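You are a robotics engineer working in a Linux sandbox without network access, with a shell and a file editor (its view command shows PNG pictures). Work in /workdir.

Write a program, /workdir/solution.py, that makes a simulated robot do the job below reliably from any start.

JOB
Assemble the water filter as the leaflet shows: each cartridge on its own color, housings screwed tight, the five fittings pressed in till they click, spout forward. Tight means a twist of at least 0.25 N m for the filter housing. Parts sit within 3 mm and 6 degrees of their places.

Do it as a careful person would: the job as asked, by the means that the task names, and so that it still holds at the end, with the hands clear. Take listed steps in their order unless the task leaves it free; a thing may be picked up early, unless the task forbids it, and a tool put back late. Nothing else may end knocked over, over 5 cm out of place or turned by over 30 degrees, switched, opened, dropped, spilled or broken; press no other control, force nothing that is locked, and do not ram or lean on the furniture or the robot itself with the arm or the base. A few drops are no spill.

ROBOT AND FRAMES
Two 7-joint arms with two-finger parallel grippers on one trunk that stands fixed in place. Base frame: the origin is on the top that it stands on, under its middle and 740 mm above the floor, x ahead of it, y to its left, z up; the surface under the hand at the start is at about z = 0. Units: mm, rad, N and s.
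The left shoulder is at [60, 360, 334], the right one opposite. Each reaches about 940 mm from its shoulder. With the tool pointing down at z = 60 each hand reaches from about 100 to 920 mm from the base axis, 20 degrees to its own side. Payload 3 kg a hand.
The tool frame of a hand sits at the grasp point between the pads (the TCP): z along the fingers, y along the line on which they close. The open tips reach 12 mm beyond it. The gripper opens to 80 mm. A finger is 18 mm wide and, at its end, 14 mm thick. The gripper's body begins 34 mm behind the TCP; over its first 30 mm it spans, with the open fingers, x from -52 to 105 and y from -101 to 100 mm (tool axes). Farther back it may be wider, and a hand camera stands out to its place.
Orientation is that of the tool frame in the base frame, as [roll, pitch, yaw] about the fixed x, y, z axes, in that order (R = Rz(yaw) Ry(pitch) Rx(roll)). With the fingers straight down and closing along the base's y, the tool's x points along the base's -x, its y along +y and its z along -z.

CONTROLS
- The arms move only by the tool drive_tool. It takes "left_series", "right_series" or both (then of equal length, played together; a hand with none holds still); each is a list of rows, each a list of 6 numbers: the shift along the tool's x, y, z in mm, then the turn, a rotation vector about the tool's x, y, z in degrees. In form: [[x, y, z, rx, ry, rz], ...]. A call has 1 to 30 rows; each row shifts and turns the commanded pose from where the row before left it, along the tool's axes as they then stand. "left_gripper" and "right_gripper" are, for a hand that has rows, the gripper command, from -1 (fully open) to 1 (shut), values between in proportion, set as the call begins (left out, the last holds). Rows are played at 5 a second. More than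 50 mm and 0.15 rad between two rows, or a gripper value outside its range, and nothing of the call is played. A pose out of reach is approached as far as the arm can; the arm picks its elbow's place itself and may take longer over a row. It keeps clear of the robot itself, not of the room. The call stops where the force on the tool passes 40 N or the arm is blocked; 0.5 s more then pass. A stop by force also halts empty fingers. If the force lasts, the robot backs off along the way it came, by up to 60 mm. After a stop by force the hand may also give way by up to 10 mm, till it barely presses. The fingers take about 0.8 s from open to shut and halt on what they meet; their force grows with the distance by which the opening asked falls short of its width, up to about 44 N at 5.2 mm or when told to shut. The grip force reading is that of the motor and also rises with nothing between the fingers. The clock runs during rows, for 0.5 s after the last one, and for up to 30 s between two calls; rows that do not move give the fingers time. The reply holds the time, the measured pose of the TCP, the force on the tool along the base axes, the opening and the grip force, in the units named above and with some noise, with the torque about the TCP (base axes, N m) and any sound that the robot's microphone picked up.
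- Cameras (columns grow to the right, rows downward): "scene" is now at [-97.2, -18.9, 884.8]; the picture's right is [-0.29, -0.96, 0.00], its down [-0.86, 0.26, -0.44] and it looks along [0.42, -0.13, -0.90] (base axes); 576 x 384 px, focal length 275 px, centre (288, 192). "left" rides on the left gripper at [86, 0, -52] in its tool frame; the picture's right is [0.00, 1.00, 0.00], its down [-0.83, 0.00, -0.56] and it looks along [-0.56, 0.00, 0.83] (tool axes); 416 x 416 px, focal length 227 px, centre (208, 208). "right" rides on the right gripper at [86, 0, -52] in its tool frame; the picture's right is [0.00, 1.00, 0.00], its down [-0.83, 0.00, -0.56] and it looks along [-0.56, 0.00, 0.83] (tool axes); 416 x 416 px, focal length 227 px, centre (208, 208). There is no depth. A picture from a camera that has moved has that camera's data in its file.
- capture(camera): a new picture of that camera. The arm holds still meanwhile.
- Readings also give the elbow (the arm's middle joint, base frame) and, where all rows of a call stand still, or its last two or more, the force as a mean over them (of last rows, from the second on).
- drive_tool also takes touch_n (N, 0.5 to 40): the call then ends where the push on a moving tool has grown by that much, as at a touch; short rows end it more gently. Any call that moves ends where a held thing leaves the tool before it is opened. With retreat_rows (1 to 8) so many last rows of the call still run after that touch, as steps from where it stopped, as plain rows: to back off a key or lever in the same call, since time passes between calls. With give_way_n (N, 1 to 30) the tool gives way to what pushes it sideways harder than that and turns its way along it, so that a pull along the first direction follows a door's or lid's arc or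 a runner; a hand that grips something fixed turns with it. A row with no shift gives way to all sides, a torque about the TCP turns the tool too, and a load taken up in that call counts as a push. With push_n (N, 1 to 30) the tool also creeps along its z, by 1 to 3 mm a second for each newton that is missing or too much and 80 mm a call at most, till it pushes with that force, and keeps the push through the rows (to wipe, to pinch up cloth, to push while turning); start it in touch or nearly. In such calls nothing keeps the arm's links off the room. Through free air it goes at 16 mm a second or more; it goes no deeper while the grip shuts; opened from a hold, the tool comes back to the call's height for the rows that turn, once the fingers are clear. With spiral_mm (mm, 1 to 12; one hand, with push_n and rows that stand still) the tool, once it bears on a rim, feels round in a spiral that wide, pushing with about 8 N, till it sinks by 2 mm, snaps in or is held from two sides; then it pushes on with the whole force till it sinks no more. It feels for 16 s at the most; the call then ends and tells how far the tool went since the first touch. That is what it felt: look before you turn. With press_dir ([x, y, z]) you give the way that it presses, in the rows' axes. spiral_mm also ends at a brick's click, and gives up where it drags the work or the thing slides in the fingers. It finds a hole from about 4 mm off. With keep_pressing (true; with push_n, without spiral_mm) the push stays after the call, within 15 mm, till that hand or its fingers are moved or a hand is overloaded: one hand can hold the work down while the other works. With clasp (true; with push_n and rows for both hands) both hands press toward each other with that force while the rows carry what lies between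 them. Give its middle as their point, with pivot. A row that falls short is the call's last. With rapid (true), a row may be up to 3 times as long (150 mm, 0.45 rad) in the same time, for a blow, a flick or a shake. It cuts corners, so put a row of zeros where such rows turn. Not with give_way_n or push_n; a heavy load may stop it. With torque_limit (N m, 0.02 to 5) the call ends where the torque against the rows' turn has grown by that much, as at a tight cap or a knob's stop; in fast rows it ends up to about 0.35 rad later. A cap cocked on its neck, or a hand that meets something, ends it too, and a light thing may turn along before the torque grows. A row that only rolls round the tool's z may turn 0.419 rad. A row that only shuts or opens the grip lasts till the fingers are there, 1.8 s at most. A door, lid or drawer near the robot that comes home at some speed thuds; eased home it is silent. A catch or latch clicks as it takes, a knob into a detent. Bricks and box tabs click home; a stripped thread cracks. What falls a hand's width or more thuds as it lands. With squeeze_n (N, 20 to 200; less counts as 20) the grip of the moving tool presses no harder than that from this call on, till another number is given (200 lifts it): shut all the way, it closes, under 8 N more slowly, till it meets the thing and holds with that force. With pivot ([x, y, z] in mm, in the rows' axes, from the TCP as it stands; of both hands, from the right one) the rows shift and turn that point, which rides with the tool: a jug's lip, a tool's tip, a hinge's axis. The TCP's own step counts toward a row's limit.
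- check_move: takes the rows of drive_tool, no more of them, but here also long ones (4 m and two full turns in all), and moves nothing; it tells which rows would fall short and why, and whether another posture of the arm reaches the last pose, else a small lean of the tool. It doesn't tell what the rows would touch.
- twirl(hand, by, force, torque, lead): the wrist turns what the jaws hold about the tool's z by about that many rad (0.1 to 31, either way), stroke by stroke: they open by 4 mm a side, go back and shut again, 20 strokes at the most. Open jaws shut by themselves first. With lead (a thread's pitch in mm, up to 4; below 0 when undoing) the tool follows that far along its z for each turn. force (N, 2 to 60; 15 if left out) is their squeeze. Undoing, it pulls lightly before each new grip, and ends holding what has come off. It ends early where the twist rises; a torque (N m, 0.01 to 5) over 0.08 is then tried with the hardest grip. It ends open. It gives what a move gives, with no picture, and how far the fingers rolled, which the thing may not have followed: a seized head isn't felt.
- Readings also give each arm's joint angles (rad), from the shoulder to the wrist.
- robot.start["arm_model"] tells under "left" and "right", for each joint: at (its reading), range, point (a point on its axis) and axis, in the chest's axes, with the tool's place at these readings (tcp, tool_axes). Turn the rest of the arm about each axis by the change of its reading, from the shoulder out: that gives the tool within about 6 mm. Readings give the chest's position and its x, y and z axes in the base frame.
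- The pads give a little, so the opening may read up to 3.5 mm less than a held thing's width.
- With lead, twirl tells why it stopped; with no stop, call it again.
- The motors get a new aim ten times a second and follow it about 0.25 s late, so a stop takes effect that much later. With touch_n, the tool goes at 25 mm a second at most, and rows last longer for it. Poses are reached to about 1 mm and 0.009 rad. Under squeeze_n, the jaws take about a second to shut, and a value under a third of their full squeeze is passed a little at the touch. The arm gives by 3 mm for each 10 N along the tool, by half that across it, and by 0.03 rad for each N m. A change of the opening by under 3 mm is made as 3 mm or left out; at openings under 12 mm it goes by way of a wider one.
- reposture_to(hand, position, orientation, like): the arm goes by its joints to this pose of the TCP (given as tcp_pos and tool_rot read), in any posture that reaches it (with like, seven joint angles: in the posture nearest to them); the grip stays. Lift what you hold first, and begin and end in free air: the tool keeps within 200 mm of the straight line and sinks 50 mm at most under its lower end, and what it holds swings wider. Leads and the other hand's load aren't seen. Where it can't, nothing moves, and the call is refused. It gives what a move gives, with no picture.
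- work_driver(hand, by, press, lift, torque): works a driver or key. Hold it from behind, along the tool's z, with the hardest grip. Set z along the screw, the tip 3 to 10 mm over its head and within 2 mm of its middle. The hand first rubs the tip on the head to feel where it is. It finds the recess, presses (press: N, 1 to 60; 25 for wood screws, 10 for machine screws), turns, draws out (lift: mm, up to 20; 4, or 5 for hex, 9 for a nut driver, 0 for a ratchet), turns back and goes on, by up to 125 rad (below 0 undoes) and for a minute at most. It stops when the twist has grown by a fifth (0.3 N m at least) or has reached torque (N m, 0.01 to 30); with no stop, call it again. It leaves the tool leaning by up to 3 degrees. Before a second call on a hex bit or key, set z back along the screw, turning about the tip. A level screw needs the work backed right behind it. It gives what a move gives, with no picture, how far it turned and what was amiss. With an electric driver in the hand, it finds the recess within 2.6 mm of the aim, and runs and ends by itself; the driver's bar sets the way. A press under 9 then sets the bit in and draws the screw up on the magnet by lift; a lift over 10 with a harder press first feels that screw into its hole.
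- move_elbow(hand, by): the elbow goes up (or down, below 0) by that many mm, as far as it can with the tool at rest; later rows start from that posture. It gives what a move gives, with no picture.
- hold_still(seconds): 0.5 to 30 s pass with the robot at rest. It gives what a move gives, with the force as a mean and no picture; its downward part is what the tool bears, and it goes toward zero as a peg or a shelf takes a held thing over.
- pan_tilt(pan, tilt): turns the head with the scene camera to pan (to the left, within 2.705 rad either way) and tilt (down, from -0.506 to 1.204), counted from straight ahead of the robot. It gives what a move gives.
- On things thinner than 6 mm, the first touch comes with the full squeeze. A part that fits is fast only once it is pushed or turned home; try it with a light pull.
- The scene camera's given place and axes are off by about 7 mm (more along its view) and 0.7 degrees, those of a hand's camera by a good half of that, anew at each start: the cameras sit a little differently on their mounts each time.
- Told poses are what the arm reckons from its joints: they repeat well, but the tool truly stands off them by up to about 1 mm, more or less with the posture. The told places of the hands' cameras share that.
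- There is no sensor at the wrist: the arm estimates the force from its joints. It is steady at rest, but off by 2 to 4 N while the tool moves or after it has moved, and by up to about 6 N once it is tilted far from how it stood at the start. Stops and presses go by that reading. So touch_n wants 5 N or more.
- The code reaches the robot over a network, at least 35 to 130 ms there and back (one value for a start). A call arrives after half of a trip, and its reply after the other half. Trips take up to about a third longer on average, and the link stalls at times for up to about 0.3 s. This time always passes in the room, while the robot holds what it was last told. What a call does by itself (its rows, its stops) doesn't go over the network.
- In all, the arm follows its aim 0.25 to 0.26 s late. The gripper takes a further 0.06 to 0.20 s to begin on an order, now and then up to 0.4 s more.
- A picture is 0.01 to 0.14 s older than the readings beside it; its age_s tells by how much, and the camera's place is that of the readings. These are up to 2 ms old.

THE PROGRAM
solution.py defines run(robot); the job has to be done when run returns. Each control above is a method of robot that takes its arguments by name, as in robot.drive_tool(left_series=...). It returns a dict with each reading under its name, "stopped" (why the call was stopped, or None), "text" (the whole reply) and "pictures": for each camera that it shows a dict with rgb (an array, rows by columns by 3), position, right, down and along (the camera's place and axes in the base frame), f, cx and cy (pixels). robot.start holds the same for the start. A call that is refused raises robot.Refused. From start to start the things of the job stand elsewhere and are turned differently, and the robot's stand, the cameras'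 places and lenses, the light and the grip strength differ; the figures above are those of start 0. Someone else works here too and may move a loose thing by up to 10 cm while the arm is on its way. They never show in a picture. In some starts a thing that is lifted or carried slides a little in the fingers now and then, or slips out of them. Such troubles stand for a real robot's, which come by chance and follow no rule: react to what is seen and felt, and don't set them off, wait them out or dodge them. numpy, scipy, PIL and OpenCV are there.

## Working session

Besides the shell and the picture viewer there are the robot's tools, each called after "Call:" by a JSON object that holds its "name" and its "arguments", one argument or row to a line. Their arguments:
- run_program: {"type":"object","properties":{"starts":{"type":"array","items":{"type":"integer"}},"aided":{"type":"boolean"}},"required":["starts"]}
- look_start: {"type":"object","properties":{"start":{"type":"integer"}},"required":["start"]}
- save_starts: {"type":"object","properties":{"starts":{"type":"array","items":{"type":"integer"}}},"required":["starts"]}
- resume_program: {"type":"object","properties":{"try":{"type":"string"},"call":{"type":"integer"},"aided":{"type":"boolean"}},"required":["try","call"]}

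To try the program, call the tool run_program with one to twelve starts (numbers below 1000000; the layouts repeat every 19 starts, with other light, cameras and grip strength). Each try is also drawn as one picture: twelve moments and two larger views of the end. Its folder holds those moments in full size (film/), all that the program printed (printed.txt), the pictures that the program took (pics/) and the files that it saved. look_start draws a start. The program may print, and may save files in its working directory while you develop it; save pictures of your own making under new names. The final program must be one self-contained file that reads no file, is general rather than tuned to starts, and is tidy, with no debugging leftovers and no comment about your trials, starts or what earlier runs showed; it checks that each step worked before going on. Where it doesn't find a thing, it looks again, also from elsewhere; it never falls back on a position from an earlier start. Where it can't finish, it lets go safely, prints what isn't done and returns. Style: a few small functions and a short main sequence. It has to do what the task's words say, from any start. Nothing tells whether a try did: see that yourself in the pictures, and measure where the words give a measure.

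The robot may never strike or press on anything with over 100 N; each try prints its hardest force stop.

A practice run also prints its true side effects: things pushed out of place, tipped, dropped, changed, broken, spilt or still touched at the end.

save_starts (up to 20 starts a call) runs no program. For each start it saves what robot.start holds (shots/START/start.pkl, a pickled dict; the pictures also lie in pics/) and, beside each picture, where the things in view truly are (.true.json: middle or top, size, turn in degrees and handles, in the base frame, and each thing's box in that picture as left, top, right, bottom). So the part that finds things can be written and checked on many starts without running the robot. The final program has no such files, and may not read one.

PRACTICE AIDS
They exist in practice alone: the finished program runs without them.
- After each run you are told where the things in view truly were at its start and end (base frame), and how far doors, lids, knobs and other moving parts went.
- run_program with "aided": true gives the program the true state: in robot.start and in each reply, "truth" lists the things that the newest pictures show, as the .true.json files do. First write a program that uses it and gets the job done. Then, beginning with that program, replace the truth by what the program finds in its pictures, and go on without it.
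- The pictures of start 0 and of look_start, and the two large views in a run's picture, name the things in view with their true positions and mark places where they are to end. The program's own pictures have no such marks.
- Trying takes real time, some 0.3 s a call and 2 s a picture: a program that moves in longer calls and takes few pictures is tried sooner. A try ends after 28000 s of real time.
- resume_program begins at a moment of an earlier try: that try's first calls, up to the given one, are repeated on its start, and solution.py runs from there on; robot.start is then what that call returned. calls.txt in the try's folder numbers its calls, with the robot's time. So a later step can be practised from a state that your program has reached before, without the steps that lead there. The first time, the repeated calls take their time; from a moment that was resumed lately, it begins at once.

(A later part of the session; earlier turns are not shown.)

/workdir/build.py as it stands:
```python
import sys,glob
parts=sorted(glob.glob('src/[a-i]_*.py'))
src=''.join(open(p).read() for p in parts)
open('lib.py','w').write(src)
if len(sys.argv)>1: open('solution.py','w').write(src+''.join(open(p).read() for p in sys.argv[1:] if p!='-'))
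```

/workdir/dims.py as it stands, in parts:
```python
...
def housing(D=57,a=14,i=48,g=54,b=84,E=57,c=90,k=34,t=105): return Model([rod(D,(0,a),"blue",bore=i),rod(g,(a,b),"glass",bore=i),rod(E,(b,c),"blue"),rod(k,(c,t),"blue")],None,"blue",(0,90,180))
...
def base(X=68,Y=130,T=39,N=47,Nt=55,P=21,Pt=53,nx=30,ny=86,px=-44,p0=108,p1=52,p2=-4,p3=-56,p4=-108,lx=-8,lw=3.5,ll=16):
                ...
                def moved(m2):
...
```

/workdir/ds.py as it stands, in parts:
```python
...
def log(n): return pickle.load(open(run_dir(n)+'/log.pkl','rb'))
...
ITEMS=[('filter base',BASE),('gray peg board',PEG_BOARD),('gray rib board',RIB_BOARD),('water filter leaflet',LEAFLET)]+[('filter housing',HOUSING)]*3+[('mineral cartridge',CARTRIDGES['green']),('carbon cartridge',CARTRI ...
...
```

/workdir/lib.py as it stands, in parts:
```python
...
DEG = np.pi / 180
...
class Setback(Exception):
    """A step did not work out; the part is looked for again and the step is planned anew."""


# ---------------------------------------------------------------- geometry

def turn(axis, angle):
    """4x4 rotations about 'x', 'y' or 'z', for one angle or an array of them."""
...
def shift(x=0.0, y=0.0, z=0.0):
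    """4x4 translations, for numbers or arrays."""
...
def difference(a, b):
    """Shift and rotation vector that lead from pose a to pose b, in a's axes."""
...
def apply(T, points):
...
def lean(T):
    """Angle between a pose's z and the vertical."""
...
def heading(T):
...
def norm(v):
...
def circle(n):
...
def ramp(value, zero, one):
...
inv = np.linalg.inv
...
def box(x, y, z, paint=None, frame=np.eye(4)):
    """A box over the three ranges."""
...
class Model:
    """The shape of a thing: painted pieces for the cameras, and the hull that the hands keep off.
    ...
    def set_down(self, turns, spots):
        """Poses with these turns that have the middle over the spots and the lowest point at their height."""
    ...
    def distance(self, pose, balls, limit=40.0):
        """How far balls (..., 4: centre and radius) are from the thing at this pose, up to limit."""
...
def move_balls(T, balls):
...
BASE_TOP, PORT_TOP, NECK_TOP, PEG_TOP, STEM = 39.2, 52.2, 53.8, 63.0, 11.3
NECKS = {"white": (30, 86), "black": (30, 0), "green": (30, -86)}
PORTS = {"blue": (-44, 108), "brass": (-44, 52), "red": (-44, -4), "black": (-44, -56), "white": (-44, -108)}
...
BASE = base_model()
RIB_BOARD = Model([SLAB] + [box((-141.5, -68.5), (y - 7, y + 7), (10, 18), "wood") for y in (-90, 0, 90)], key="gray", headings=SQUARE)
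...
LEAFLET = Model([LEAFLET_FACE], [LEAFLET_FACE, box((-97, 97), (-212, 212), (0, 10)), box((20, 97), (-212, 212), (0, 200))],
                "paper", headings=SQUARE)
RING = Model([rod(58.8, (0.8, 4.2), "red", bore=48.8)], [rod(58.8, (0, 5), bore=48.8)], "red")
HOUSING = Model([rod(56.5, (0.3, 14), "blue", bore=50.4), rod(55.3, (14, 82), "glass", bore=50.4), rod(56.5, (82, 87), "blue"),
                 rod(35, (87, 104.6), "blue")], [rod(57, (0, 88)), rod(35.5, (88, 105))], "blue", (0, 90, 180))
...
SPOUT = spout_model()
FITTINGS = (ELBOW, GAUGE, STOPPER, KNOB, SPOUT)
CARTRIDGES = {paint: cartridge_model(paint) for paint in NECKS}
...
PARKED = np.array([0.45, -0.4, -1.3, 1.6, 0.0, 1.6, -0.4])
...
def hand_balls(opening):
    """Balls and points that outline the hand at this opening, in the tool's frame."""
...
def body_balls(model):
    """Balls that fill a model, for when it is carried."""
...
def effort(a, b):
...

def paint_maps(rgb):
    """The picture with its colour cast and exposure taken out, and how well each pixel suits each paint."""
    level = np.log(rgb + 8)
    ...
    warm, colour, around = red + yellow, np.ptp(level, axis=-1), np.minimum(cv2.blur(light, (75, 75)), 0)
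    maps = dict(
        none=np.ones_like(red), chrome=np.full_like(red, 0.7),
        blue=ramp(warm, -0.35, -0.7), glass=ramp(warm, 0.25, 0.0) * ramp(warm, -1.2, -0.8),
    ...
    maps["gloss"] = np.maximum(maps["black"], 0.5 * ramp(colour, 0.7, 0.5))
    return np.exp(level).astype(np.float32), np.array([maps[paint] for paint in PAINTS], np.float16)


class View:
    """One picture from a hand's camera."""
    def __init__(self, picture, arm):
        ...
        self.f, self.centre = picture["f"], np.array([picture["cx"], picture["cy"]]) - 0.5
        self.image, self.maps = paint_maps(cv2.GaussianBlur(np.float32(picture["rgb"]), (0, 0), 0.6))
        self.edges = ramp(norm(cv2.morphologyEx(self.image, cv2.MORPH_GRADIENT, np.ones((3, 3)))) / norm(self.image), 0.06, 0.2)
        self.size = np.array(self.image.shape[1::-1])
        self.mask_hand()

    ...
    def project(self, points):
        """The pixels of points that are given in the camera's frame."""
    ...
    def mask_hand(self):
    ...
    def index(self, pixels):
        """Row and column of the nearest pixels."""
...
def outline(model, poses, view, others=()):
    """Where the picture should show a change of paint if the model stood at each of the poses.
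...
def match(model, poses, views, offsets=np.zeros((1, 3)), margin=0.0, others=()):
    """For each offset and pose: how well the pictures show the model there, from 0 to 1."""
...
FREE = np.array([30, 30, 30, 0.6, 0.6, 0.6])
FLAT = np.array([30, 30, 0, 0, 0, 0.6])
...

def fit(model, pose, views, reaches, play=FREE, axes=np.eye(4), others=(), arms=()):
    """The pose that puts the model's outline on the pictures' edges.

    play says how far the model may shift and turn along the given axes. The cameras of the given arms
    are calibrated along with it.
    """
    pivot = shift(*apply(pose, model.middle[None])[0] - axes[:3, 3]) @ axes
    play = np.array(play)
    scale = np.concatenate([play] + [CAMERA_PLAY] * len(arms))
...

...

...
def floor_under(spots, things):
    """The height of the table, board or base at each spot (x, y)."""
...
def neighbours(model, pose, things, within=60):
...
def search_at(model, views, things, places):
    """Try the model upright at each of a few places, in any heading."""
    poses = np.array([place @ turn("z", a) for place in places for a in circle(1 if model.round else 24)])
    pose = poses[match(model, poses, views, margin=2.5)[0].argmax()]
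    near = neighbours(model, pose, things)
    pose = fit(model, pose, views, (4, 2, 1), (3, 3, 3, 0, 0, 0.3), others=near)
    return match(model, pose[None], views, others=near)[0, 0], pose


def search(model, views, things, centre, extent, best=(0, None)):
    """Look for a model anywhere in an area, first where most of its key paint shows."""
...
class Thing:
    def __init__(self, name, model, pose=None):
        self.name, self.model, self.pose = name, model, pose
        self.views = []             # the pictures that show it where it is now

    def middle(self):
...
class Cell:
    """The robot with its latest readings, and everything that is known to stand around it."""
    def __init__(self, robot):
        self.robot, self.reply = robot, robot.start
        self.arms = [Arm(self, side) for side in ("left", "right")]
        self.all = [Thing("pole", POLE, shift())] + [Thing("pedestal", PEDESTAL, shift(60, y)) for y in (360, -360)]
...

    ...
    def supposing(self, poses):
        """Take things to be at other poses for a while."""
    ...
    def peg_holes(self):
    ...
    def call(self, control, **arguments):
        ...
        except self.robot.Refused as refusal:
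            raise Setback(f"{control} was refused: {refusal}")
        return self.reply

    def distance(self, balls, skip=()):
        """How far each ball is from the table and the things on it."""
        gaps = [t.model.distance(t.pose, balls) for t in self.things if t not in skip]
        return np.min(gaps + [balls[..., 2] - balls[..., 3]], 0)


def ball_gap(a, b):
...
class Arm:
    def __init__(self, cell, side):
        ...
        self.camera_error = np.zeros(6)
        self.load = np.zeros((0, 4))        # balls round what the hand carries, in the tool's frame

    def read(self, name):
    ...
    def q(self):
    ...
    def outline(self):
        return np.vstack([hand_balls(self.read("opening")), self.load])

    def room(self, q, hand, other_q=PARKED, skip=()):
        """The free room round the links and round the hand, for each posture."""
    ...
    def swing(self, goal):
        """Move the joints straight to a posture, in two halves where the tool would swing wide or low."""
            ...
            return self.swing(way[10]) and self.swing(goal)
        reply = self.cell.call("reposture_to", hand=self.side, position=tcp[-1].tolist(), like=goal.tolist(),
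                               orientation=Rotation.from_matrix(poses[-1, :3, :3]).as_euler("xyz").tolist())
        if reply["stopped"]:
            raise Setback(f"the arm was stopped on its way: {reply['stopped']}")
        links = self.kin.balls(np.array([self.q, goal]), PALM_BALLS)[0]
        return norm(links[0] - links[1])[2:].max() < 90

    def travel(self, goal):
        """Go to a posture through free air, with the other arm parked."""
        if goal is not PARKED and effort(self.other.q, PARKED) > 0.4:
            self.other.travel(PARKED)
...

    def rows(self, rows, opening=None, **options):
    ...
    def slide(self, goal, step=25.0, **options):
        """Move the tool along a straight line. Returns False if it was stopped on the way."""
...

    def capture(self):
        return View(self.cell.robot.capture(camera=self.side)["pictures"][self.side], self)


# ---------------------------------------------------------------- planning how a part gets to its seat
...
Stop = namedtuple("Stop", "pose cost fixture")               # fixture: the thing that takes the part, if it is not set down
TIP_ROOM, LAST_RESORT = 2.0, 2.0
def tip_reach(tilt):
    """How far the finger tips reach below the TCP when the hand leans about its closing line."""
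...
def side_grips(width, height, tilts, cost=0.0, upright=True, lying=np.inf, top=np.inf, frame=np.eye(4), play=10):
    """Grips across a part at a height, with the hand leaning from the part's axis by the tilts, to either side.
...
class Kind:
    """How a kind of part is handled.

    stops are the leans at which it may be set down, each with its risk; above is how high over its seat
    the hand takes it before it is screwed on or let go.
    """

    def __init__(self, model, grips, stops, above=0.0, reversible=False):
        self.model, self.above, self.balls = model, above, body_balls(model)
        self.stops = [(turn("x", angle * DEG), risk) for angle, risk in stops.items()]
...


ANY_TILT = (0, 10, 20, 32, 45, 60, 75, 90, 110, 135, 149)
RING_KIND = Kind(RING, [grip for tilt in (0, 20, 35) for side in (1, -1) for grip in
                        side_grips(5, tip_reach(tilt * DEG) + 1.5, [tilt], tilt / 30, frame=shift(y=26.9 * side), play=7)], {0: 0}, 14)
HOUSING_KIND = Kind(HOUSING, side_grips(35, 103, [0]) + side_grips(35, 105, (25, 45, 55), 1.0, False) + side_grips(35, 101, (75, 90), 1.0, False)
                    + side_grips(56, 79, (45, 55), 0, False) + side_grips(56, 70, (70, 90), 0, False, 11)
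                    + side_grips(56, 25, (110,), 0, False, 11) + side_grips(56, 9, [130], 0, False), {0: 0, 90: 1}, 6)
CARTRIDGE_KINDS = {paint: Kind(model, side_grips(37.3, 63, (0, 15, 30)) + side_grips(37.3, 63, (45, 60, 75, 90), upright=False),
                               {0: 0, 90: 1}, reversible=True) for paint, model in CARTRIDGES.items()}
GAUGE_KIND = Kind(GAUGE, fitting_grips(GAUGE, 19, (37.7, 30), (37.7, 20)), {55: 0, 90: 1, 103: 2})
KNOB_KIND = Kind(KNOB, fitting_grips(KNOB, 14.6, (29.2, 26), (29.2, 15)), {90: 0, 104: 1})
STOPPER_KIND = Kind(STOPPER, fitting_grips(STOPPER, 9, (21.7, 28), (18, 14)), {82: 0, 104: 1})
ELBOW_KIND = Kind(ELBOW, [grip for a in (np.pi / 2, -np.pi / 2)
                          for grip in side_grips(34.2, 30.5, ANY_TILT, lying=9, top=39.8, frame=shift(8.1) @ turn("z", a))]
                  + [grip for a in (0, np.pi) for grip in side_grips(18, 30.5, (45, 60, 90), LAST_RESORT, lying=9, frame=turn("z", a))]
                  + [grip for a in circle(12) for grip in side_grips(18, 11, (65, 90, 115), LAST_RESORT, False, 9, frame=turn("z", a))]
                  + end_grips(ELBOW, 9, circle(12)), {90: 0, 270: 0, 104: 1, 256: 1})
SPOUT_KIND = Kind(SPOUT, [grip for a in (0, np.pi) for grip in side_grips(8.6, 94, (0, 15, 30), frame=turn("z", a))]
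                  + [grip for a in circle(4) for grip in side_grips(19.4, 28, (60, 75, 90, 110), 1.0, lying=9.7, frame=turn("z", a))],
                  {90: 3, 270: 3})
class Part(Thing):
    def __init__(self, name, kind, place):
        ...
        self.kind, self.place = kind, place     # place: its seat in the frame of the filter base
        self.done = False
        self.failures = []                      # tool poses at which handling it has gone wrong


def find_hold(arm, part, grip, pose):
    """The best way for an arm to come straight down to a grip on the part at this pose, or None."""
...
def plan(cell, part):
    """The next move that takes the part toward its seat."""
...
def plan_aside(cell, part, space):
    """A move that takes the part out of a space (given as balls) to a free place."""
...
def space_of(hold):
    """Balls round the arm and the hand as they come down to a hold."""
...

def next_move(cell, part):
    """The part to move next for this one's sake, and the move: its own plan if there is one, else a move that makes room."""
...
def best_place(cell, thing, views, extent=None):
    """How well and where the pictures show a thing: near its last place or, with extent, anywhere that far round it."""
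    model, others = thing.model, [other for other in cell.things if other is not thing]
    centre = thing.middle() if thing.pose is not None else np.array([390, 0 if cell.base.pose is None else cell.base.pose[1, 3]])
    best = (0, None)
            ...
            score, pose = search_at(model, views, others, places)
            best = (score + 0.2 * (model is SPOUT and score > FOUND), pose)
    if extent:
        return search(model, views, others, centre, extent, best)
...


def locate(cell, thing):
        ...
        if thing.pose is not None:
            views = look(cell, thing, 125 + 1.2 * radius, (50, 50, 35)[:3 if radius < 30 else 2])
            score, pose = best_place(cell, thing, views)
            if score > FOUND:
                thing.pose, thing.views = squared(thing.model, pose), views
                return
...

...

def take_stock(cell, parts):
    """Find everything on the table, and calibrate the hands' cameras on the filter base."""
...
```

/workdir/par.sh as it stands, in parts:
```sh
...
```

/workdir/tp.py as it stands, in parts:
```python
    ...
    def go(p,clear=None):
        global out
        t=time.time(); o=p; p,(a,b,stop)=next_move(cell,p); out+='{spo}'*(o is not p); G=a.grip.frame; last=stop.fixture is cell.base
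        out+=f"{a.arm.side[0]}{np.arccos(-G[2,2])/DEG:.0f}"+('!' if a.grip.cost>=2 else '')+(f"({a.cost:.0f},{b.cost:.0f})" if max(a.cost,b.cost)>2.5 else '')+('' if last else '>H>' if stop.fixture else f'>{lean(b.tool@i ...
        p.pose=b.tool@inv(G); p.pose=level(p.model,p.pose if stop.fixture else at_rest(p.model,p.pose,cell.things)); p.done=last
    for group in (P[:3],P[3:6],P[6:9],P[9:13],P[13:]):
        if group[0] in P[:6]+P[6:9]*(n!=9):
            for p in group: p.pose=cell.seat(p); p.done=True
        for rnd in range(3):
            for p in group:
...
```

```bash
cd /workdir; cat > src/h_handle.py <<'E'


# ---------------------------------------------------------------- handling the parts

TWIST = 0.38        # N m, well over what counts as tight


def raised(pose, height):
    return shift(z=height) @ pose


def refit(cell, thing, view, play, pivot=None, reaches=(5, 3, 1.5, 1)):
    """Fit a thing to one picture, from its known pose on. Returns how well it matches before and after, and the pose."""
    others = [other for other in neighbours(thing.model, thing.pose, cell.things) if other is not thing]
    pose = fit(thing.model, thing.pose, [view], reaches, play, pivot, others)
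    return [match(thing.model, p[None], [view], others=others)[0, 0] for p in (thing.pose, pose)], pose


def sighted(cell, thing, view, play):
    """The motion that takes a thing from its known pose to where this hand's camera sees it."""
    (_, score), pose = refit(cell, thing, view, play)
    if score < FOUND / 2.5 or norm(pose[:3, 3] - thing.pose[:3, 3]) > 8:
        raise Setback(f"the {thing.name} is not where it was")
    return pose @ inv(thing.pose)


def hover(hold):
    """Bring the hand to above a hold, and take a picture from there."""
    hold.arm.travel(hold.q)
    hold.arm.ceiling = hold.arm.pose[2, 3]
    return hold.arm.capture()


def lower(arm, goal, gentle=8.0):
    """Go straight down to a pose, the last stretch slowly, and stop at a touch. Returns the height still to go."""
    over = raised(goal, max(arm.pose[2, 3] - goal[2, 3] - 5, gentle))
    if arm.slide(over, touch_n=15) and arm.slide(raised(goal, gentle), touch_n=12):
        arm.slide(goal, 1.5, touch_n=7)
    return arm.pose[2, 3] - goal[2, 3]


def lift(arm):
    """Go straight up to where the hand came down from."""
    if arm.ceiling > arm.pose[2, 3] + 2 and not arm.slide(raised(arm.pose, arm.ceiling - arm.pose[2, 3]), 15):
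        raise Setback("the hand could not be lifted")


def push(arm, force, **options):
    arm.rows(np.zeros((8, 6)), push_n=force, press_dir=(-arm.pose[2, :3]).tolist(), **options)


@contextlib.contextmanager
def holding(cell, part, hold):
    """Come down on a part and grip it; afterwards, whatever happens, let go of it and draw the hand up."""
    arm, grip = hold.arm, hold.grip
    opening = min(grip.width + grip.play, 80)
    try:
        arm.grip(opening)
        correction = sighted(cell, part, hover(hold), (30, 30, 0, 0, 0, 0))
        if lower(arm, correction @ hold.tool) > 3:
            raise Setback("the hand met something on its way down")
        if not 1.5 < arm.grip(0) < opening - 2 or (grip.cost < 2 * LAST_RESORT and abs(arm.read("opening") - grip.width) > 5):
            raise Setback("the fingers did not close on it")
        arm.carry(part, shift(*difference(arm.pose, correction @ hold.tool)[:3] * (1, 0, 1)) @ inv(grip.frame))
        yield
    except Setback:
        part.failures.append(hold.tool)
        raise
    finally:
        arm.let_go(opening)
        lift(arm)


def check_grip(cell, arm, view):
    """See how the held part sits in the fingers now."""
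    part = arm.held
    (before, after), pose = refit(cell, part, view, (3, 0, 3, 0, 0.05, 0), arm.pose)
    if after > before + 0.1 and part.model.radius > 30:
        part.pose = pose
    if part.model is SPOUT:
        part.pose = refit(cell, part, view, (0, 0, 0, 0, 0, 0.2), part.pose)[1]
    arm.carry(part, inv(arm.pose) @ part.pose)


def guide_in(arm, part, tool, force):
    """Lower a part onto its peg or into its hole; if it meets the rim, feel round for the way in."""
    rim = part.kind.rim
    if lower(arm, raised(tool, -3), rim + 9) - 3 > rim / 2 or part.model is HOUSING:
        push(arm, force, spiral_mm=5)
    if arm.pose[2, 3] - tool[2, 3] > max(rim / 2 + 2, 7):
        raise Setback("it did not go in")


def screw_tight(cell, arm):
    """Screw the held housing down. Returns whether it got tight."""
    for _ in range(3):
        reply = cell.call("twirl", hand=arm.side, by=14, force=30, torque=TWIST, lead=2)
        if "rose to the torque" in reply["text"]:
            return True
    return False


def fasten(cell, arm, part, clicks):
    """Screw or press home a part that is held in its seat. clicks: how many had been heard before it got there."""
    if part.model is HOUSING:
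        part.fast = screw_tight(cell, arm)
    elif part.model in FITTINGS:
        for force in (22, 30):
            if cell.clicks == clicks:
                push(arm, force)
        part.fast = cell.clicks > clicks
    else:
        push(arm, 22)
        part.fast = True


def put(cell, part, hold, stop):
    """Take the held part to a stop, and set it down or fit it there."""
    arm = hold.arm
    lift(arm)
    view, clicks = hover(hold), cell.clicks
    check_grip(cell, arm, view)
    tool = hold.tool @ inv(hold.grip.frame) @ inv(arm.in_hand)
    if stop.fixture:
        tool = sighted(cell, stop.fixture, view, (30, 30, 0, 0, 0, 0.03)) @ tool
    if not stop.fixture or part.model is RING:
        if lower(arm, raised(tool, -7), 14) > 15:
            raise Setback("something is in the way where it is to go")
        part.fast = part.model is RING
    elif stop.fixture is cell.base:
        guide_in(arm, part, tool, 10 if part.model is HOUSING else 20)
        fasten(cell, arm, part, clicks)
    else:
        guide_in(arm, part, tool, 8)
    if stop.fixture is cell.base:
        arm.carry(part, inv(arm.pose) @ cell.seat(part))


def move(cell, part, start, end, stop):
    """Take a part from where it is to a stop; if that goes wrong, put it back."""
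    in_hole = any(norm(hole[:3, 3] - part.pose[:3, 3]) < 6 for hole in cell.peg_holes())
    origin, part.fast = Stop(part.pose, 0, cell.peg_board if in_hole else None), False
    with holding(cell, part, start):
        try:
            put(cell, part, end, stop)
        except Setback:
            part.failures.append(end.tool)
            if start.arm.held:
                put(cell, part, start, origin)
            raise


def refasten(cell, part):
    """Grip a part that is in its seat, turn it to its heading, and screw or press it home."""
    holds = [find_hold(arm, part, grip, part.pose) for arm in cell.arms for grip in part.kind.grips if grip.upright]
    if not any(holds):
        raise Setback("no way of gripping it in its seat was found")
    hold = min(filter(None, holds), key=lambda hold: hold.cost + hold.grip.cost)
    seat, arm, clicks = cell.seat(part), hold.arm, cell.clicks
    twist = seat @ turn("z", -heading_error(cell, part)) @ inv(seat)
    with holding(cell, part, hold):
        if not part.model.round:
            arm.slide(twist @ arm.pose, torque_limit=0.5)
        if not part.fast:
            fasten(cell, arm, part, clicks)
E
cat > src/i_main.py <<'E'


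# ---------------------------------------------------------------- the job

def leaflet_steps():
    """The parts, step by step as the leaflet has them."""
    def fitting(name, kind, port, turned=0):
        return Part(name, kind, shift(*PORTS[port], PORT_TOP - STEM) @ turn("z", turned * DEG))

    cartridges = {"white": "sediment cartridge", "black": "carbon cartridge", "green": "mineral cartridge"}
    return [[Part("seal ring", RING_KIND, shift(*at, BASE_TOP)) for at in NECKS.values()],
            [Part(name, CARTRIDGE_KINDS[paint], shift(*NECKS[paint], BASE_TOP)) for paint, name in cartridges.items()],
            [Part("filter housing", HOUSING_KIND, shift(*at, 44.5)) for at in NECKS.values()],
            [fitting("inlet elbow", ELBOW_KIND, "blue", 90), fitting("pressure gauge", GAUGE_KIND, "brass"),
             fitting("flush stopper", STOPPER_KIND, "red"), fitting("tap knob", KNOB_KIND, "black")],
            [fitting("filter spout", SPOUT_KIND, "white")]]


def next_move(cell, part):
    """The part to move next for this one's sake, and the move: its own plan if there is one, else a move that makes room."""
    with contextlib.suppress(Setback):
        return part, plan(cell, part)
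    for other in sorted(neighbours(part.model, part.pose, cell.things, 130), key=lambda thing: -thing.model.radius):
        if isinstance(other, Part) and other is not part and not other.fast:
            with contextlib.suppress(Setback):
                with cell.supposing({other: None}):
                    start, end, _ = plan(cell, part)
                locate(cell, other)
                return other, plan_aside(cell, other, np.vstack([space_of(start), space_of(end)]))
    return part, plan_aside(cell, part, np.r_[part.middle(), 40][None])


def fit_part(cell, part):
    """Look at a part and do the next thing that it needs, until it is seen in its seat and was felt to be fast."""
    for _ in range(6):
        locate(cell, part)
        if not in_seat(cell, part):
            mover, plan_of_move = next_move(cell, part)
            move(cell, mover, *plan_of_move)
        elif part.model is not RING and (not part.fast or abs(heading_error(cell, part)) > 4 * DEG):
            refasten(cell, part)
        else:
            part.done, part.fast, part.pose = True, True, cell.seat(part)
            return


def free_hemmed_in(cell, parts):
    """Move parts away from the filter base that could not be gripped there once the housings stand on it."""
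    housings = [Thing("housing", HOUSING, cell.seat(part)) for part in parts if part.model is HOUSING]
    space = np.vstack([move_balls(housing.pose, HOUSING_KIND.balls) for housing in housings]) + (0, 0, 0, 70)
    for part in parts:
        if not part.done and part.pose is not None and part.model.distance(part.pose, space).min() < 0:
            cell.all += housings
            free = any(find_hold(arm, part, grip, part.pose) for grip in part.kind.grips for arm in cell.arms)
            del cell.all[-len(housings):]
            if not free:
                with contextlib.suppress(Setback):
                    locate(cell, part)
                    move(cell, part, *plan_aside(cell, part, space))


def do_step(cell, step):
    """Fit the parts of one step, in several rounds; after a setback, the table is looked over anew."""
    for _ in range(6):
        for part in step:
            try:
                if not part.done:
                    fit_part(cell, part)
            except Setback as setback:
                print(f"{part.name}: {setback}")
        if all(part.done for part in step):
            return
        with contextlib.suppress(Setback):
            look_over(cell)
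    raise Setback("a step of the leaflet could not be finished")


def run(robot):
    cell, steps = Cell(robot), leaflet_steps()
    parts = sum(steps, [])
    try:
        take_stock(cell, parts)
        do_step(cell, steps[0])
        free_hemmed_in(cell, parts)
        for step in steps[1:]:
            do_step(cell, step)
    except Setback as setback:
        print(f"Stopped: {setback}")
    for arm in cell.arms:
        with contextlib.suppress(Setback):
            arm.travel(PARKED)
    left = [part.name for part in parts if not part.done]
    print("Not done: " + ", ".join(left) if left else "The water filter is assembled.")
E
python3 - <<'E'
import re
def sub(f,a,b,n=1):
    s=open(f).read(); assert s.count(a)>=1,(f,a); open(f,'w').write(s.replace(a,b) if n==0 else s.replace(a,b,n))
# vision
sub('src/d_vision.py','''def paint_maps(rgb):
    """The picture with its colour cast and exposure taken out, and how well each pixel suits each paint."""''','''def paint_maps(rgb):
    """The picture with its colour cast and exposure taken out, its edges, and how well each pixel suits each paint."""''')
sub('src/d_vision.py','''    maps = dict(
        none=np.ones_like(red), chrome=np.full_like(red, 0.7),''','''    image = np.exp(level).astype(np.float32)
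    slope = norm(cv2.morphologyEx(image, cv2.MORPH_GRADIENT, np.ones((3, 3)))) / norm(image)
    maps = dict(
        none=np.ones_like(red), chrome=ramp(cv2.medianBlur(slope, 5), 0.08, 0.3),''')
sub('src/d_vision.py','return np.exp(level).astype(np.float32), np.array(','return image, ramp(slope, 0.06, 0.2), np.array(')
sub('src/d_vision.py','self.image, self.maps = paint_maps','self.image, self.edges, self.maps = paint_maps')
sub('src/d_vision.py','''        self.edges = ramp(norm(cv2.morphologyEx(self.image, cv2.MORPH_GRADIENT, np.ones((3, 3)))) / norm(self.image), 0.06, 0.2)
''','')
sub('src/d_vision.py','play=FREE, axes=np.eye(4), others','play=FREE, pivot=None, others')
sub('src/d_vision.py','''    play says how far the model may shift and turn along the given axes. The cameras of the given arms
    are calibrated along with it.
    """
    pivot = shift(*apply(pose, model.middle[None])[0] - axes[:3, 3]) @ axes
''','''    play says how far the model may shift and turn along the axes of pivot (by default the base frame's,
    through its middle). The cameras of the given arms are calibrated along with it.
    """
    pivot = shift(*apply(pose, model.middle[None])[0]) if pivot is None else pivot
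''')
sub('src/d_vision.py','''    pose = fit(model, pose, views, (4, 2, 1), (3, 3, 3, 0, 0, 0.3), others=near)''','''    sway = 0.02 * (model is SPOUT)
    pose = fit(model, pose, views, (4, 2, 1), (3, 3, 1.5, sway, sway, 0.3), shift(*pose[:3, 3]), near)''')
sub('src/d_vision.py','circle(1 if model.round else 24)])','circle(1 if model.round else 36)])')
# robot
sub('src/e_robot.py','''        self.views = []             # the pictures that show it where it is now
''','')
sub('src/e_robot.py','''        self.robot, self.reply = robot, robot.start
''','''        self.robot, self.reply, self.clicks = robot, robot.start, 0
''')
sub('src/e_robot.py','''            raise Setback(f"{control} was refused: {refusal}")
        return self.reply
''','''            raise Setback(f"{control} was refused: {refusal}")
        self.clicks += any(sound in self.reply["text"] for sound in ("snap", "click"))
        for arm in (arm for arm in self.arms if arm.held):
            arm.held.pose = arm.pose @ arm.in_hand
            if arm.read("opening") < 1 or "left the tool" in self.reply["text"]:
                arm.drop()
                raise Setback("it slipped out of the fingers")
        return self.reply
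''')
sub('src/e_robot.py','''        gaps = [t.model.distance(t.pose, balls) for t in self.things if t not in skip]''','''        skip = list(skip) + [arm.held for arm in self.arms]
        gaps = [t.model.distance(t.pose, balls) for t in self.things if t not in skip]''')
sub('src/e_robot.py','''        self.load = np.zeros((0, 4))        # balls round what the hand carries, in the tool's frame
''','''        self.held, self.in_hand = None, None    # the part in the hand, and its pose in the tool's frame
        self.ceiling = 0.0                      # the height from which the hand last came down
''')
sub('src/e_robot.py','''        return np.vstack([hand_balls(self.read("opening")), self.load])
''','''        hand = hand_balls(self.read("opening"))
        return np.vstack([hand, move_balls(self.in_hand, self.held.kind.balls)]) if self.held else hand
''')
sub('src/e_robot.py','''        reply = self.cell.call("reposture_to", hand=self.side, position=tcp[-1].tolist(), like=goal.tolist(),
                               orientation=Rotation.from_matrix(poses[-1, :3, :3]).as_euler("xyz").tolist())
        if reply["stopped"]:
            raise Setback(f"the arm was stopped on its way: {reply['stopped']}")
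''','''        try:
            arrived = not self.cell.call("reposture_to", hand=self.side, position=tcp[-1].tolist(), like=goal.tolist(),
                                         orientation=Rotation.from_matrix(poses[-1, :3, :3]).as_euler("xyz").tolist())["stopped"]
        except Refusal:
            if effort(way[0], goal) > 0.5:
                return self.swing(way[10]) and self.swing(goal)
            arrived = self.slide(poses[10], touch_n=15) and self.slide(poses[-1], touch_n=15)
        if not arrived:
            raise Setback("the arm was stopped on its way")
''')
sub('src/e_robot.py','raise Setback(f"{control} was refused','raise Refusal(f"{control} was refused')
sub('src/a_geom.py','''planned anew."""
''','''planned anew."""


class Refusal(Setback):
    """The robot refused a call, and nothing moved."""
''')
sub('src/e_robot.py','''        if goal is not PARKED and effort''','''        self.ceiling = 0.0
        if goal is not PARKED and effort''')
sub('src/e_robot.py','''    def capture(self):
        return View(self.cell.robot.capture(camera=self.side)["pictures"][self.side], self)

''','''    def carry(self, part, in_hand):
        self.held, self.in_hand, part.pose = part, in_hand, self.pose @ in_hand

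    def drop(self):
        """Take the held part to lie under where it was last."""
        part, self.held = self.held, None
        spot = part.middle()[:2]
        part.pose = part.model.set_down(np.eye(4), np.r_[spot, floor_under(spot[None], self.cell.things)])

    def let_go(self, opening):
        self.held = None
        self.grip(opening)

    def capture(self):
        return View(self.cell.robot.capture(camera=self.side)["pictures"][self.side], self)

''')
# plan
s=open('src/f_plan.py').read(); s=s[:s.index('def next_move')].rstrip()+'\n\n\n'; open('src/f_plan.py','w').write(s)
sub('src/f_plan.py','''    stops are the leans at which it may be set down, each with its risk; above is how high over its seat
    the hand takes it before it is screwed on or let go.
    """

    def __init__(self, model, grips, stops, above=0.0, reversible=False):
        self.model, self.above, self.balls = model, above, body_balls(model)''','''    stops are the leans at which it may be set down, each with its risk; above is how high over its seat
    the hand takes it before it is screwed on or let go, and rim how much higher it may get caught.
    """

    def __init__(self, model, grips, stops, above=0.0, rim=STEM, reversible=False):
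        self.model, self.above, self.rim, self.balls = model, above, rim, body_balls(model)''')
sub('src/f_plan.py','''RING_KIND = Kind(RING, [grip for tilt in (0, 20, 35) for side in (1, -1) for grip in
                        side_grips(5, tip_reach(tilt * DEG) + 1.5, [tilt], tilt / 30, frame=shift(y=26.9 * side), play=7)], {0: 0}, 14)''',
'''RING_KIND = Kind(RING, [grip for tilt, tips, cost in ((0, 1, 0), (20, -1.5, 1), (35, -2, 1.5), (15, 1, 1.5), (35, 1, 3)) for side in (1, -1) for grip in
                        side_grips(5, tip_reach(tilt * DEG) + tips, [tilt], cost, frame=shift(y=26.9 * side), play=7)], {0: 0}, 17.5, 0)''')
sub('src/f_plan.py','{0: 0, 90: 1}, 6)','{0: 0, 90: 1}, 6, 3.3)')
sub('src/f_plan.py','{0: 0, 90: 1}, reversible=True)','{0: 0, 90: 1}, 0, PEG_TOP - BASE_TOP, True)')
sub('src/f_plan.py','''        self.done = False
''','''        self.fast = self.done = False           # felt to be home, and also seen there
''')
# look
s=open('src/g_look.py').read()
s=s.replace('''            best = (score + 0.2 * (model is SPOUT and score > FOUND), pose)
''','''            best = (score + 0.2 * (score > FOUND / 2) * (thing.fast or (model is SPOUT and score > FOUND)), pose)
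''')
s=s.replace('''    model, others = thing.model, [other for other in cell.things if other is not thing]
''','''    model = thing.model
    others = [other for other in cell.things if other is not thing and not (thing is cell.base and getattr(other, "done", False))]
''')
s=s.replace('''(50, 50, 35)[:3 if radius < 30 else 2])''','''(50, 50, 25)[:3 if thing.model in FITTINGS else 2])''')
s=s.replace('thing.pose, thing.views = squared(thing.model, pose), views','thing.pose = squared(thing.model, pose)')
s=s[:s.index('def take_stock')]+'''def heading_error(cell, part):
    return 0.0 if part.model.round else heading(inv(cell.seat(part)) @ part.pose)


def in_seat(cell, part):
    """Whether a part stands in its seat, though perhaps not yet home."""
    T = inv(cell.seat(part)) @ part.pose
    x, y, z = apply(T, part.model.middle[None])[0] - apply(turn("z", heading(T)), part.model.middle[None])[0]
    upright = lean(T) < 8 * DEG or (part.model in CARTRIDGES.values() and lean(T) > 172 * DEG)
    return upright and np.hypot(x, y) < 6 and z < 4 + part.kind.rim / 2 + 6 * (part.model is HOUSING)


def find_parts(cell, views):
    """Find all the parts that are still loose, the big ones first."""
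    loose = [thing for thing in cell.all if isinstance(thing, Part) and not thing.fast]
    for part in loose:
        part.pose = None
    for part in sorted(loose, key=lambda part: -part.model.radius * (part.model is not SPOUT)):
        score, pose = best_place(cell, part, views, (330, 640))
        part.pose = pose if score > FOUND else None


def look_over(cell):
    """Look at the whole table again: at the base with what is on it, at the peg board and at the loose parts."""
    views = survey(cell)
    for thing in (cell.base, cell.peg_board):
        score, pose = best_place(cell, thing, views, (130, 130))
        thing.pose = pose if score > FOUND / 2 else thing.pose
    for part in (thing for thing in cell.all if isinstance(thing, Part) and thing.fast):
        part.pose = cell.seat(part)
    find_parts(cell, views)


def take_stock(cell, parts):
    """Find everything on the table, and calibrate the hands' cameras on the filter base."""
    unseen = Thing("unseen things", Model([box((150, 760), (-700, 700), (0, 140)), box((480, 760), (-450, 450), (0, 262))]))
    furniture = [cell.base, cell.peg_board, Thing("rib board", RIB_BOARD), Thing("leaflet", LEAFLET)]
    cell.all += [unseen] + furniture + parts
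    with cell.supposing({unseen: shift()}):
        views = survey(cell)
    for thing in furniture:
        score, thing.pose = best_place(cell, thing, views, (330, 640))
        if score < FOUND:
            raise Setback(f"the {thing.name} was not found")
        if thing is cell.base:
            with cell.supposing({unseen: shift()}):
                close = [view for arm in cell.arms for view in look(cell, thing, 260, (40, 40, 40), [arm])]
            thing.pose = fit(BASE, thing.pose, views + close, (10, 6, 3, 2, 1, 1), FLAT, arms=cell.arms)
            for view in views:
                view.mask_hand()
    find_parts(cell, views)
'''
open('src/g_look.py','w').write(s)
E
cat > x_debug.py <<'E'


# ================================================================ development harness
import sys, time, pickle, traceback
np.set_printoptions(precision=1, suppress=True, linewidth=200)
class Spy:
    def __init__(s, robot): s.r=robot; s.start=robot.start; s.Refused=robot.Refused; s.n=0; s.truth=robot.start.get('truth') or []; s.t=0; s.last=robot.start; s.log=[]
    def __getattr__(s, name):
        def f(**k):
            s.n+=1; h=k.get('hand') or ('left' if 'left_series' in k else 'right')
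            if name=='reposture_to':
                c=CELL[0]; a=c.arms[h=='right']
                e=dict(n=s.n,side=h,q=a.q,other=a.other.q,goal=np.array(k['like']),op=float(a.read('opening')),hand=a.outline(),held=a.held and a.held.name,things=[(t.name,t.pose) for t in c.things if t is not a.held],got=None); s.log.append(e)
            try: r=getattr(s.r,name)(**k)
            except s.Refused as x: print('  #%d %s REFUSED %s'%(s.n,name,str(x)[:100])); s.n-=1; raise
            if name=='reposture_to': e['got']=np.array(r[h+'_joint angles']); e['dt']=r['time']-s.t
            if r.get('truth'): s.truth=r['truth']
            if name=='capture': s.pic=r['pictures'][k['camera']]; return r
            s.t=r.get('time',s.t); s.last=r
            extra=' '.join(l for l in r['text'].split('\n') if l and not l.startswith(('left','right','time','chest','head','stops so')))
            for a,b in (('; the commanded pose now lies on the row\'s line, as far along as the tool got',''),('; the commanded pose is now the measured one',''),('the force on the tool changed by as much as was asked','touch'),(' (right hand)',''),(' (left hand)',''),('it sank and bears again, or is held from two sides','sank/held'),('tool went since the first touch','went')): extra=extra.replace(a,b)
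            if extra or 'push_n' in k or VERBOSE[0] and name!='reposture_to': print('  #%d t%.0f %s%s'%(s.n,s.t,name[:5],k.get('push_n','')),h[0],np.array(r[h+'_tcp_pos']),'F',np.array(r[h+'_ft_force']).round(),'op',r[h+'_opening'],extra[:200])
            return r
        return f
VERBOSE=[0]; SPY=[]; CELL=[]
_ci=Cell.__init__
def _cell(s,r): _ci(s,r); CELL.append(s)
Cell.__init__=_cell
def true_of(thing, pose=None):
    pose=thing.pose if pose is None else pose
    c=[t for t in SPY[0].truth if t['name']==thing.name or thing.name in t['name']]
    if pose is None: return ''
    m=apply(pose,thing.model.middle[None])[0]; s='at %s lean %.0f'%(m.round(),lean(pose)/DEG)+('' if thing.model.round else ' hd %.0f'%(heading(pose)/DEG))
    if not c: return s
    t=min(c,key=lambda t:norm(m-t['centre']))
    return s+' err %s tilt %s'%(m-t['centre'],t['tilt'])+('' if thing.model.round else ' yaw %.0f'%(t['yaw']+90))
_View=View.__init__
def _init(s,picture,arm): _View(s,picture,arm); s.rgb=picture['rgb']; s.n=SPY[0].n; s.pic=picture
View.__init__=_init
def snap(view,items,tag):
    k=2; im=cv2.resize(view.rgb[...,::-1],None,fx=k,fy=k,interpolation=cv2.INTER_CUBIC)
    for m,T in items:
        if T is None: continue
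        l=outline(m,T[None],view); uv=view.project(apply(inv(view.camera)@T,l.points[0]))[l.weight[0]>0]
        for p in (uv+.5)*k-.5: cv2.circle(im,tuple(int(x) for x in np.clip(p,-9999,9999)*8),8,(255,0,255),-1,cv2.LINE_AA,3)
    im=np.ascontiguousarray(im[::-1,::-1]); cv2.putText(im,tag,(5,60),0,.9,(0,255,255),2); cv2.imwrite(f'v{view.n:04d}.jpg',im,[1,80])
def state(cell,thing): return [(t.name,t.pose,(getattr(t,'done',0),getattr(t,'fast',0)),t is thing) for t in cell.all]
def dump(name,cell,thing,views,**k):
    pickle.dump(dict(name=thing.name,pose=thing.pose,things=state(cell,thing),truth=SPY[0].truth,qs=[a.q for a in cell.arms],
        views=[(v.pic,v.arm.side,v.tool,v.opening) for v in views],ce=[a.camera_error for a in cell.arms],**k),open(f'{name}{SPY[0].n:04d}.pkl','wb'))
_best=best_place
def best_place(cell,thing,views,extent=None):
    t=time.process_time(); s,P=_best(cell,thing,views,extent)
    print(' #%d %s %s %.2f'%(SPY[0].n,'see' if len(views)<6 else 'survey',thing.name,s),true_of(thing,P) if P is not None and len(views)!=6 else '' if P is None else '%s lean %.0f'%(apply(P,thing.model.middle[None])[0].round(),lean(P)/DEG),extent if extent and len(views)<6 else '')
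    if len(views)<6 or thing is cell.base:
        dump('b',cell,thing,views,extent=extent,result=P)
        for v in views: snap(v,[(thing.model,P)],thing.name)
    return s,P
_refit=refit; ITEMS={}
def refit(cell,thing,view,play,*a,**k):
    s,P=_refit(cell,thing,view,play,*a,**k); d=difference(thing.pose,P); held=view.arm.held is thing
    print(' #%d %s %s %.2f>%.2f by %s %.1fdeg;'%(SPY[0].n,'held' if held else 'refit',thing.name,*s,(apply(P,thing.model.middle[None])[0]-thing.middle()),norm(d[3:])/DEG),true_of(thing,P))
    ITEMS.setdefault(view.n,[]).append((thing.model,P)); snap(view,ITEMS[view.n],thing.name); dump('h' if held else 'r',cell,thing,[view],result=P)
    return s,P
_move=move
def move(cell,o,a,b,stop):
    G=a.grip.frame
    print('#%d t%.0f MOVE %s: %s tilt %.0f w%.0f/%.0f cost %.1f,%.1f,%.1f rise %.0f,%.0f -> %s %s lean %.0f'%(SPY[0].n,SPY[0].t,o.name,a.arm.side,np.arccos(-G[2,2])/DEG*np.sign(G[2,0]+1e-6),
        a.grip.width,a.grip.play,a.grip.cost,a.cost,b.cost,a.rise,b.rise,stop.fixture and stop.fixture.name,stop.pose[:3,3].round(),lean(stop.pose)/DEG))
    return _move(cell,o,a,b,stop)
_next=next_move
def next_move(cell,part):
    dump('p',cell,part,[],failures=part.failures); t=time.process_time()
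    try: return _next(cell,part)
    finally:
        if time.process_time()-t>15: print('  slow plan %.0f'%(time.process_time()-t))
_ref=refasten
def refasten(cell,part): print('#%d t%.0f REFASTEN %s fast %s'%(SPY[0].n,SPY[0].t,part.name,part.fast)); return _ref(cell,part)
_lower=lower
def lower(arm,goal,*a):
    r=_lower(arm,goal,*a)
    if arm.held: print('  #%d lowered %.1f'%(SPY[0].n,r),(arm.pose[:2,3]-goal[:2,3]))
    return r
_route=Arm.route
def route(s,goal):
    try: return _route(s,goal)
    except Setback: pickle.dump(dict(side=s.side,q=s.q,other=s.other.q,goal=goal,hand=s.outline(),things=[(t.name,t.pose) for t in s.cell.things if t is not s.held]),open('noway%04d.pkl'%SPY[0].n,'wb')); raise
Arm.route=route
def _sbi(s,*a):
    Exception.__init__(s,*a)
    if 'no way of gripping it was' not in a[0] and not isinstance(s,Refusal): print('  #%d SETBACK'%SPY[0].n,a[0][:120])
Setback.__init__=_sbi
_run=run
def run(robot):
    real=sys.stdout; sys.stdout=open('out.txt','w',buffering=1); SPY.append(Spy(robot)); t=time.time()
    try: _run(SPY[0])
    except Exception: traceback.print_exc(file=sys.stdout); print('CRASH',file=real)
    pickle.dump(SPY[0].log,open('moves.pkl','wb'))
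    print('END t%.0f real %.0f cpu %.0f'%(SPY[0].t,time.time()-t,time.process_time())); sys.stdout=real
    L=open('out.txt').read().split('\n'); print(L[-2],'setbacks',sum('SETBACK' in l for l in L),L[-3])
E
python3 build.py x_debug.py && python3 -m pyflakes lib.py; python3 -c "import solution"
```

```text
python3.13: No module named pyflakes
```

```bash
cd /workdir; cat > ed.py <<'E'
def sub(f,a,b,n=1):
    f=f if '/' in f or f.startswith(('x_','t')) else [p for p in __import__('glob').glob(f'src/{f}_*.py')][0]
    s=open(f).read(); assert s.count(a)>=1,(f,a); open(f,'w').write(s.replace(a,b) if n==0 else s.replace(a,b,n))
def func(f,name,new):
    "replace a top-level function (or a method when name starts with spaces)"
    import re,glob
    f=glob.glob(f'src/{f}_*.py')[0]; s=open(f).read(); ind=name[:len(name)-len(name.lstrip())]; name=name.strip()
    m=re.search(rf'^{ind}def {name}\(.*?\n(?=\n+{ind}\S|\n+\S|\n*\Z)',s,re.S|re.M); assert m,name
    open(f,'w').write(s[:m.start()]+new.strip('\n')+'\n'+s[m.end():])
E
python3 - <<'E'
from ed import *
sub('h','''        part.fast = part.model is RING
''','')
sub('h','''        part.failures.append(hold.tool)
        raise
    finally:''','''        part.failures.append(hold.tool)
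        if arm.held:
            lower(arm, raised(arm.pose, -arm.pose[2, 3]))
        raise
    finally:''')
sub('h','''            if start.arm.held:
                put(cell, part, start, origin)
''','''            if start.arm.held:
                put(cell, part, start, origin)
                start.arm.held = None
''')
func('i','free_hemmed_in','''
def free_hemmed_in(cell, earlier, step):
    """Move those of a step's parts off the filter base that could not be gripped once the earlier ones stand on it."""
    space = np.vstack([move_balls(cell.seat(part), part.kind.balls) for part in earlier]) + (0, 0, 0, 70)
    for part in step:
        if part.pose is not None and part.model.distance(part.pose, space).min() < 0:
            with cell.supposing({other: cell.seat(other) for other in earlier}):
                free = any(find_hold(arm, part, grip, part.pose) for grip in part.kind.grips for arm in cell.arms)
            if not free:
                with contextlib.suppress(Setback):
                    locate(cell, part)
                    move(cell, part, *plan_aside(cell, part, space))
''')
sub('i','''        do_step(cell, steps[0])
        free_hemmed_in(cell, parts)
        for step in steps[1:]:
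            do_step(cell, step)
''','''        for number, step in enumerate(steps, 1):
            if step[0].model is not RING and number < len(steps):
                free_hemmed_in(cell, sum(steps[:number], []), steps[number])
            do_step(cell, step)
''')
s=open('tp.py').read()
s=s.replace("t=time.time(); o=p; p,(a,b,stop)=next_move(cell,p);","t=time.time(); o=p; p,(a,b,stop)=(p,clear) if clear else next_move(cell,p);")
s=s.replace("        p.pose=b.tool@inv(G);","""        arm=a.arm; cell.robot.op[arm.side]=a.grip.width+a.grip.play; cell.reply=cell.robot.rep()
        for tag,h in(('toA',a),('toB',b),('park',None)):
            t=time.time()
            try: arm.travel(h.q if h else PARKED)
            except Setback:
                out+=' NOWAY-'+tag+' '; pickle.dump(dict(side=arm.side,q=arm.q,other=arm.other.q,goal=h.q if h else PARKED,hand=arm.outline(),things=[(t.name,t.pose) for t in cell.things if t is not arm.held]),open(f'v/noway{n}_{len(out)}.pkl','wb'))
                cell.robot.q[arm.side]=h.q if h else PARKED; cell.reply=cell.robot.rep()
            if time.time()-t>4: out+='[route %.0fs]'%(time.time()-t)
            if h is a: arm.carry(p,inv(G))
            elif h is b: arm.held=None; p.pose=b.tool@inv(G)
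        p.pose=b.tool@inv(G);""")
s=s.replace("p.done=last","p.done=p.fast=last").replace("p.done=True","p.done=p.fast=True")
s=s.replace("""        if group[0] in P[:6]+P[6:9]*(n!=9):
            for p in group: p.pose=cell.seat(p); p.done=p.fast=True
""","""        k=P.index(group[-1])+1
        if 3<k<14: free_hemmed_in(cell,P[:k],{6:P[6:9],9:P[9:13],13:P[13:]}[k])
""")
s=s.replace("    for group in (P[:3]","""    lib.locate=lambda c,p:None; lib.move=lambda c,p,*m:(globals().__setitem__('out',out+' ASIDE '+p.name[-7:]+':'),go(p,m))
    for group in (P[:3]""")
open('tp.py','w').write(s)
E
python3 build.py; rm -f v/noway*; time bash par.sh "python3 tp.py" | cut -c1-420
```

```text
Still running in the background as job /tmp/bash_jobs.1000/84d9296a7e01 (pid 4149).
```

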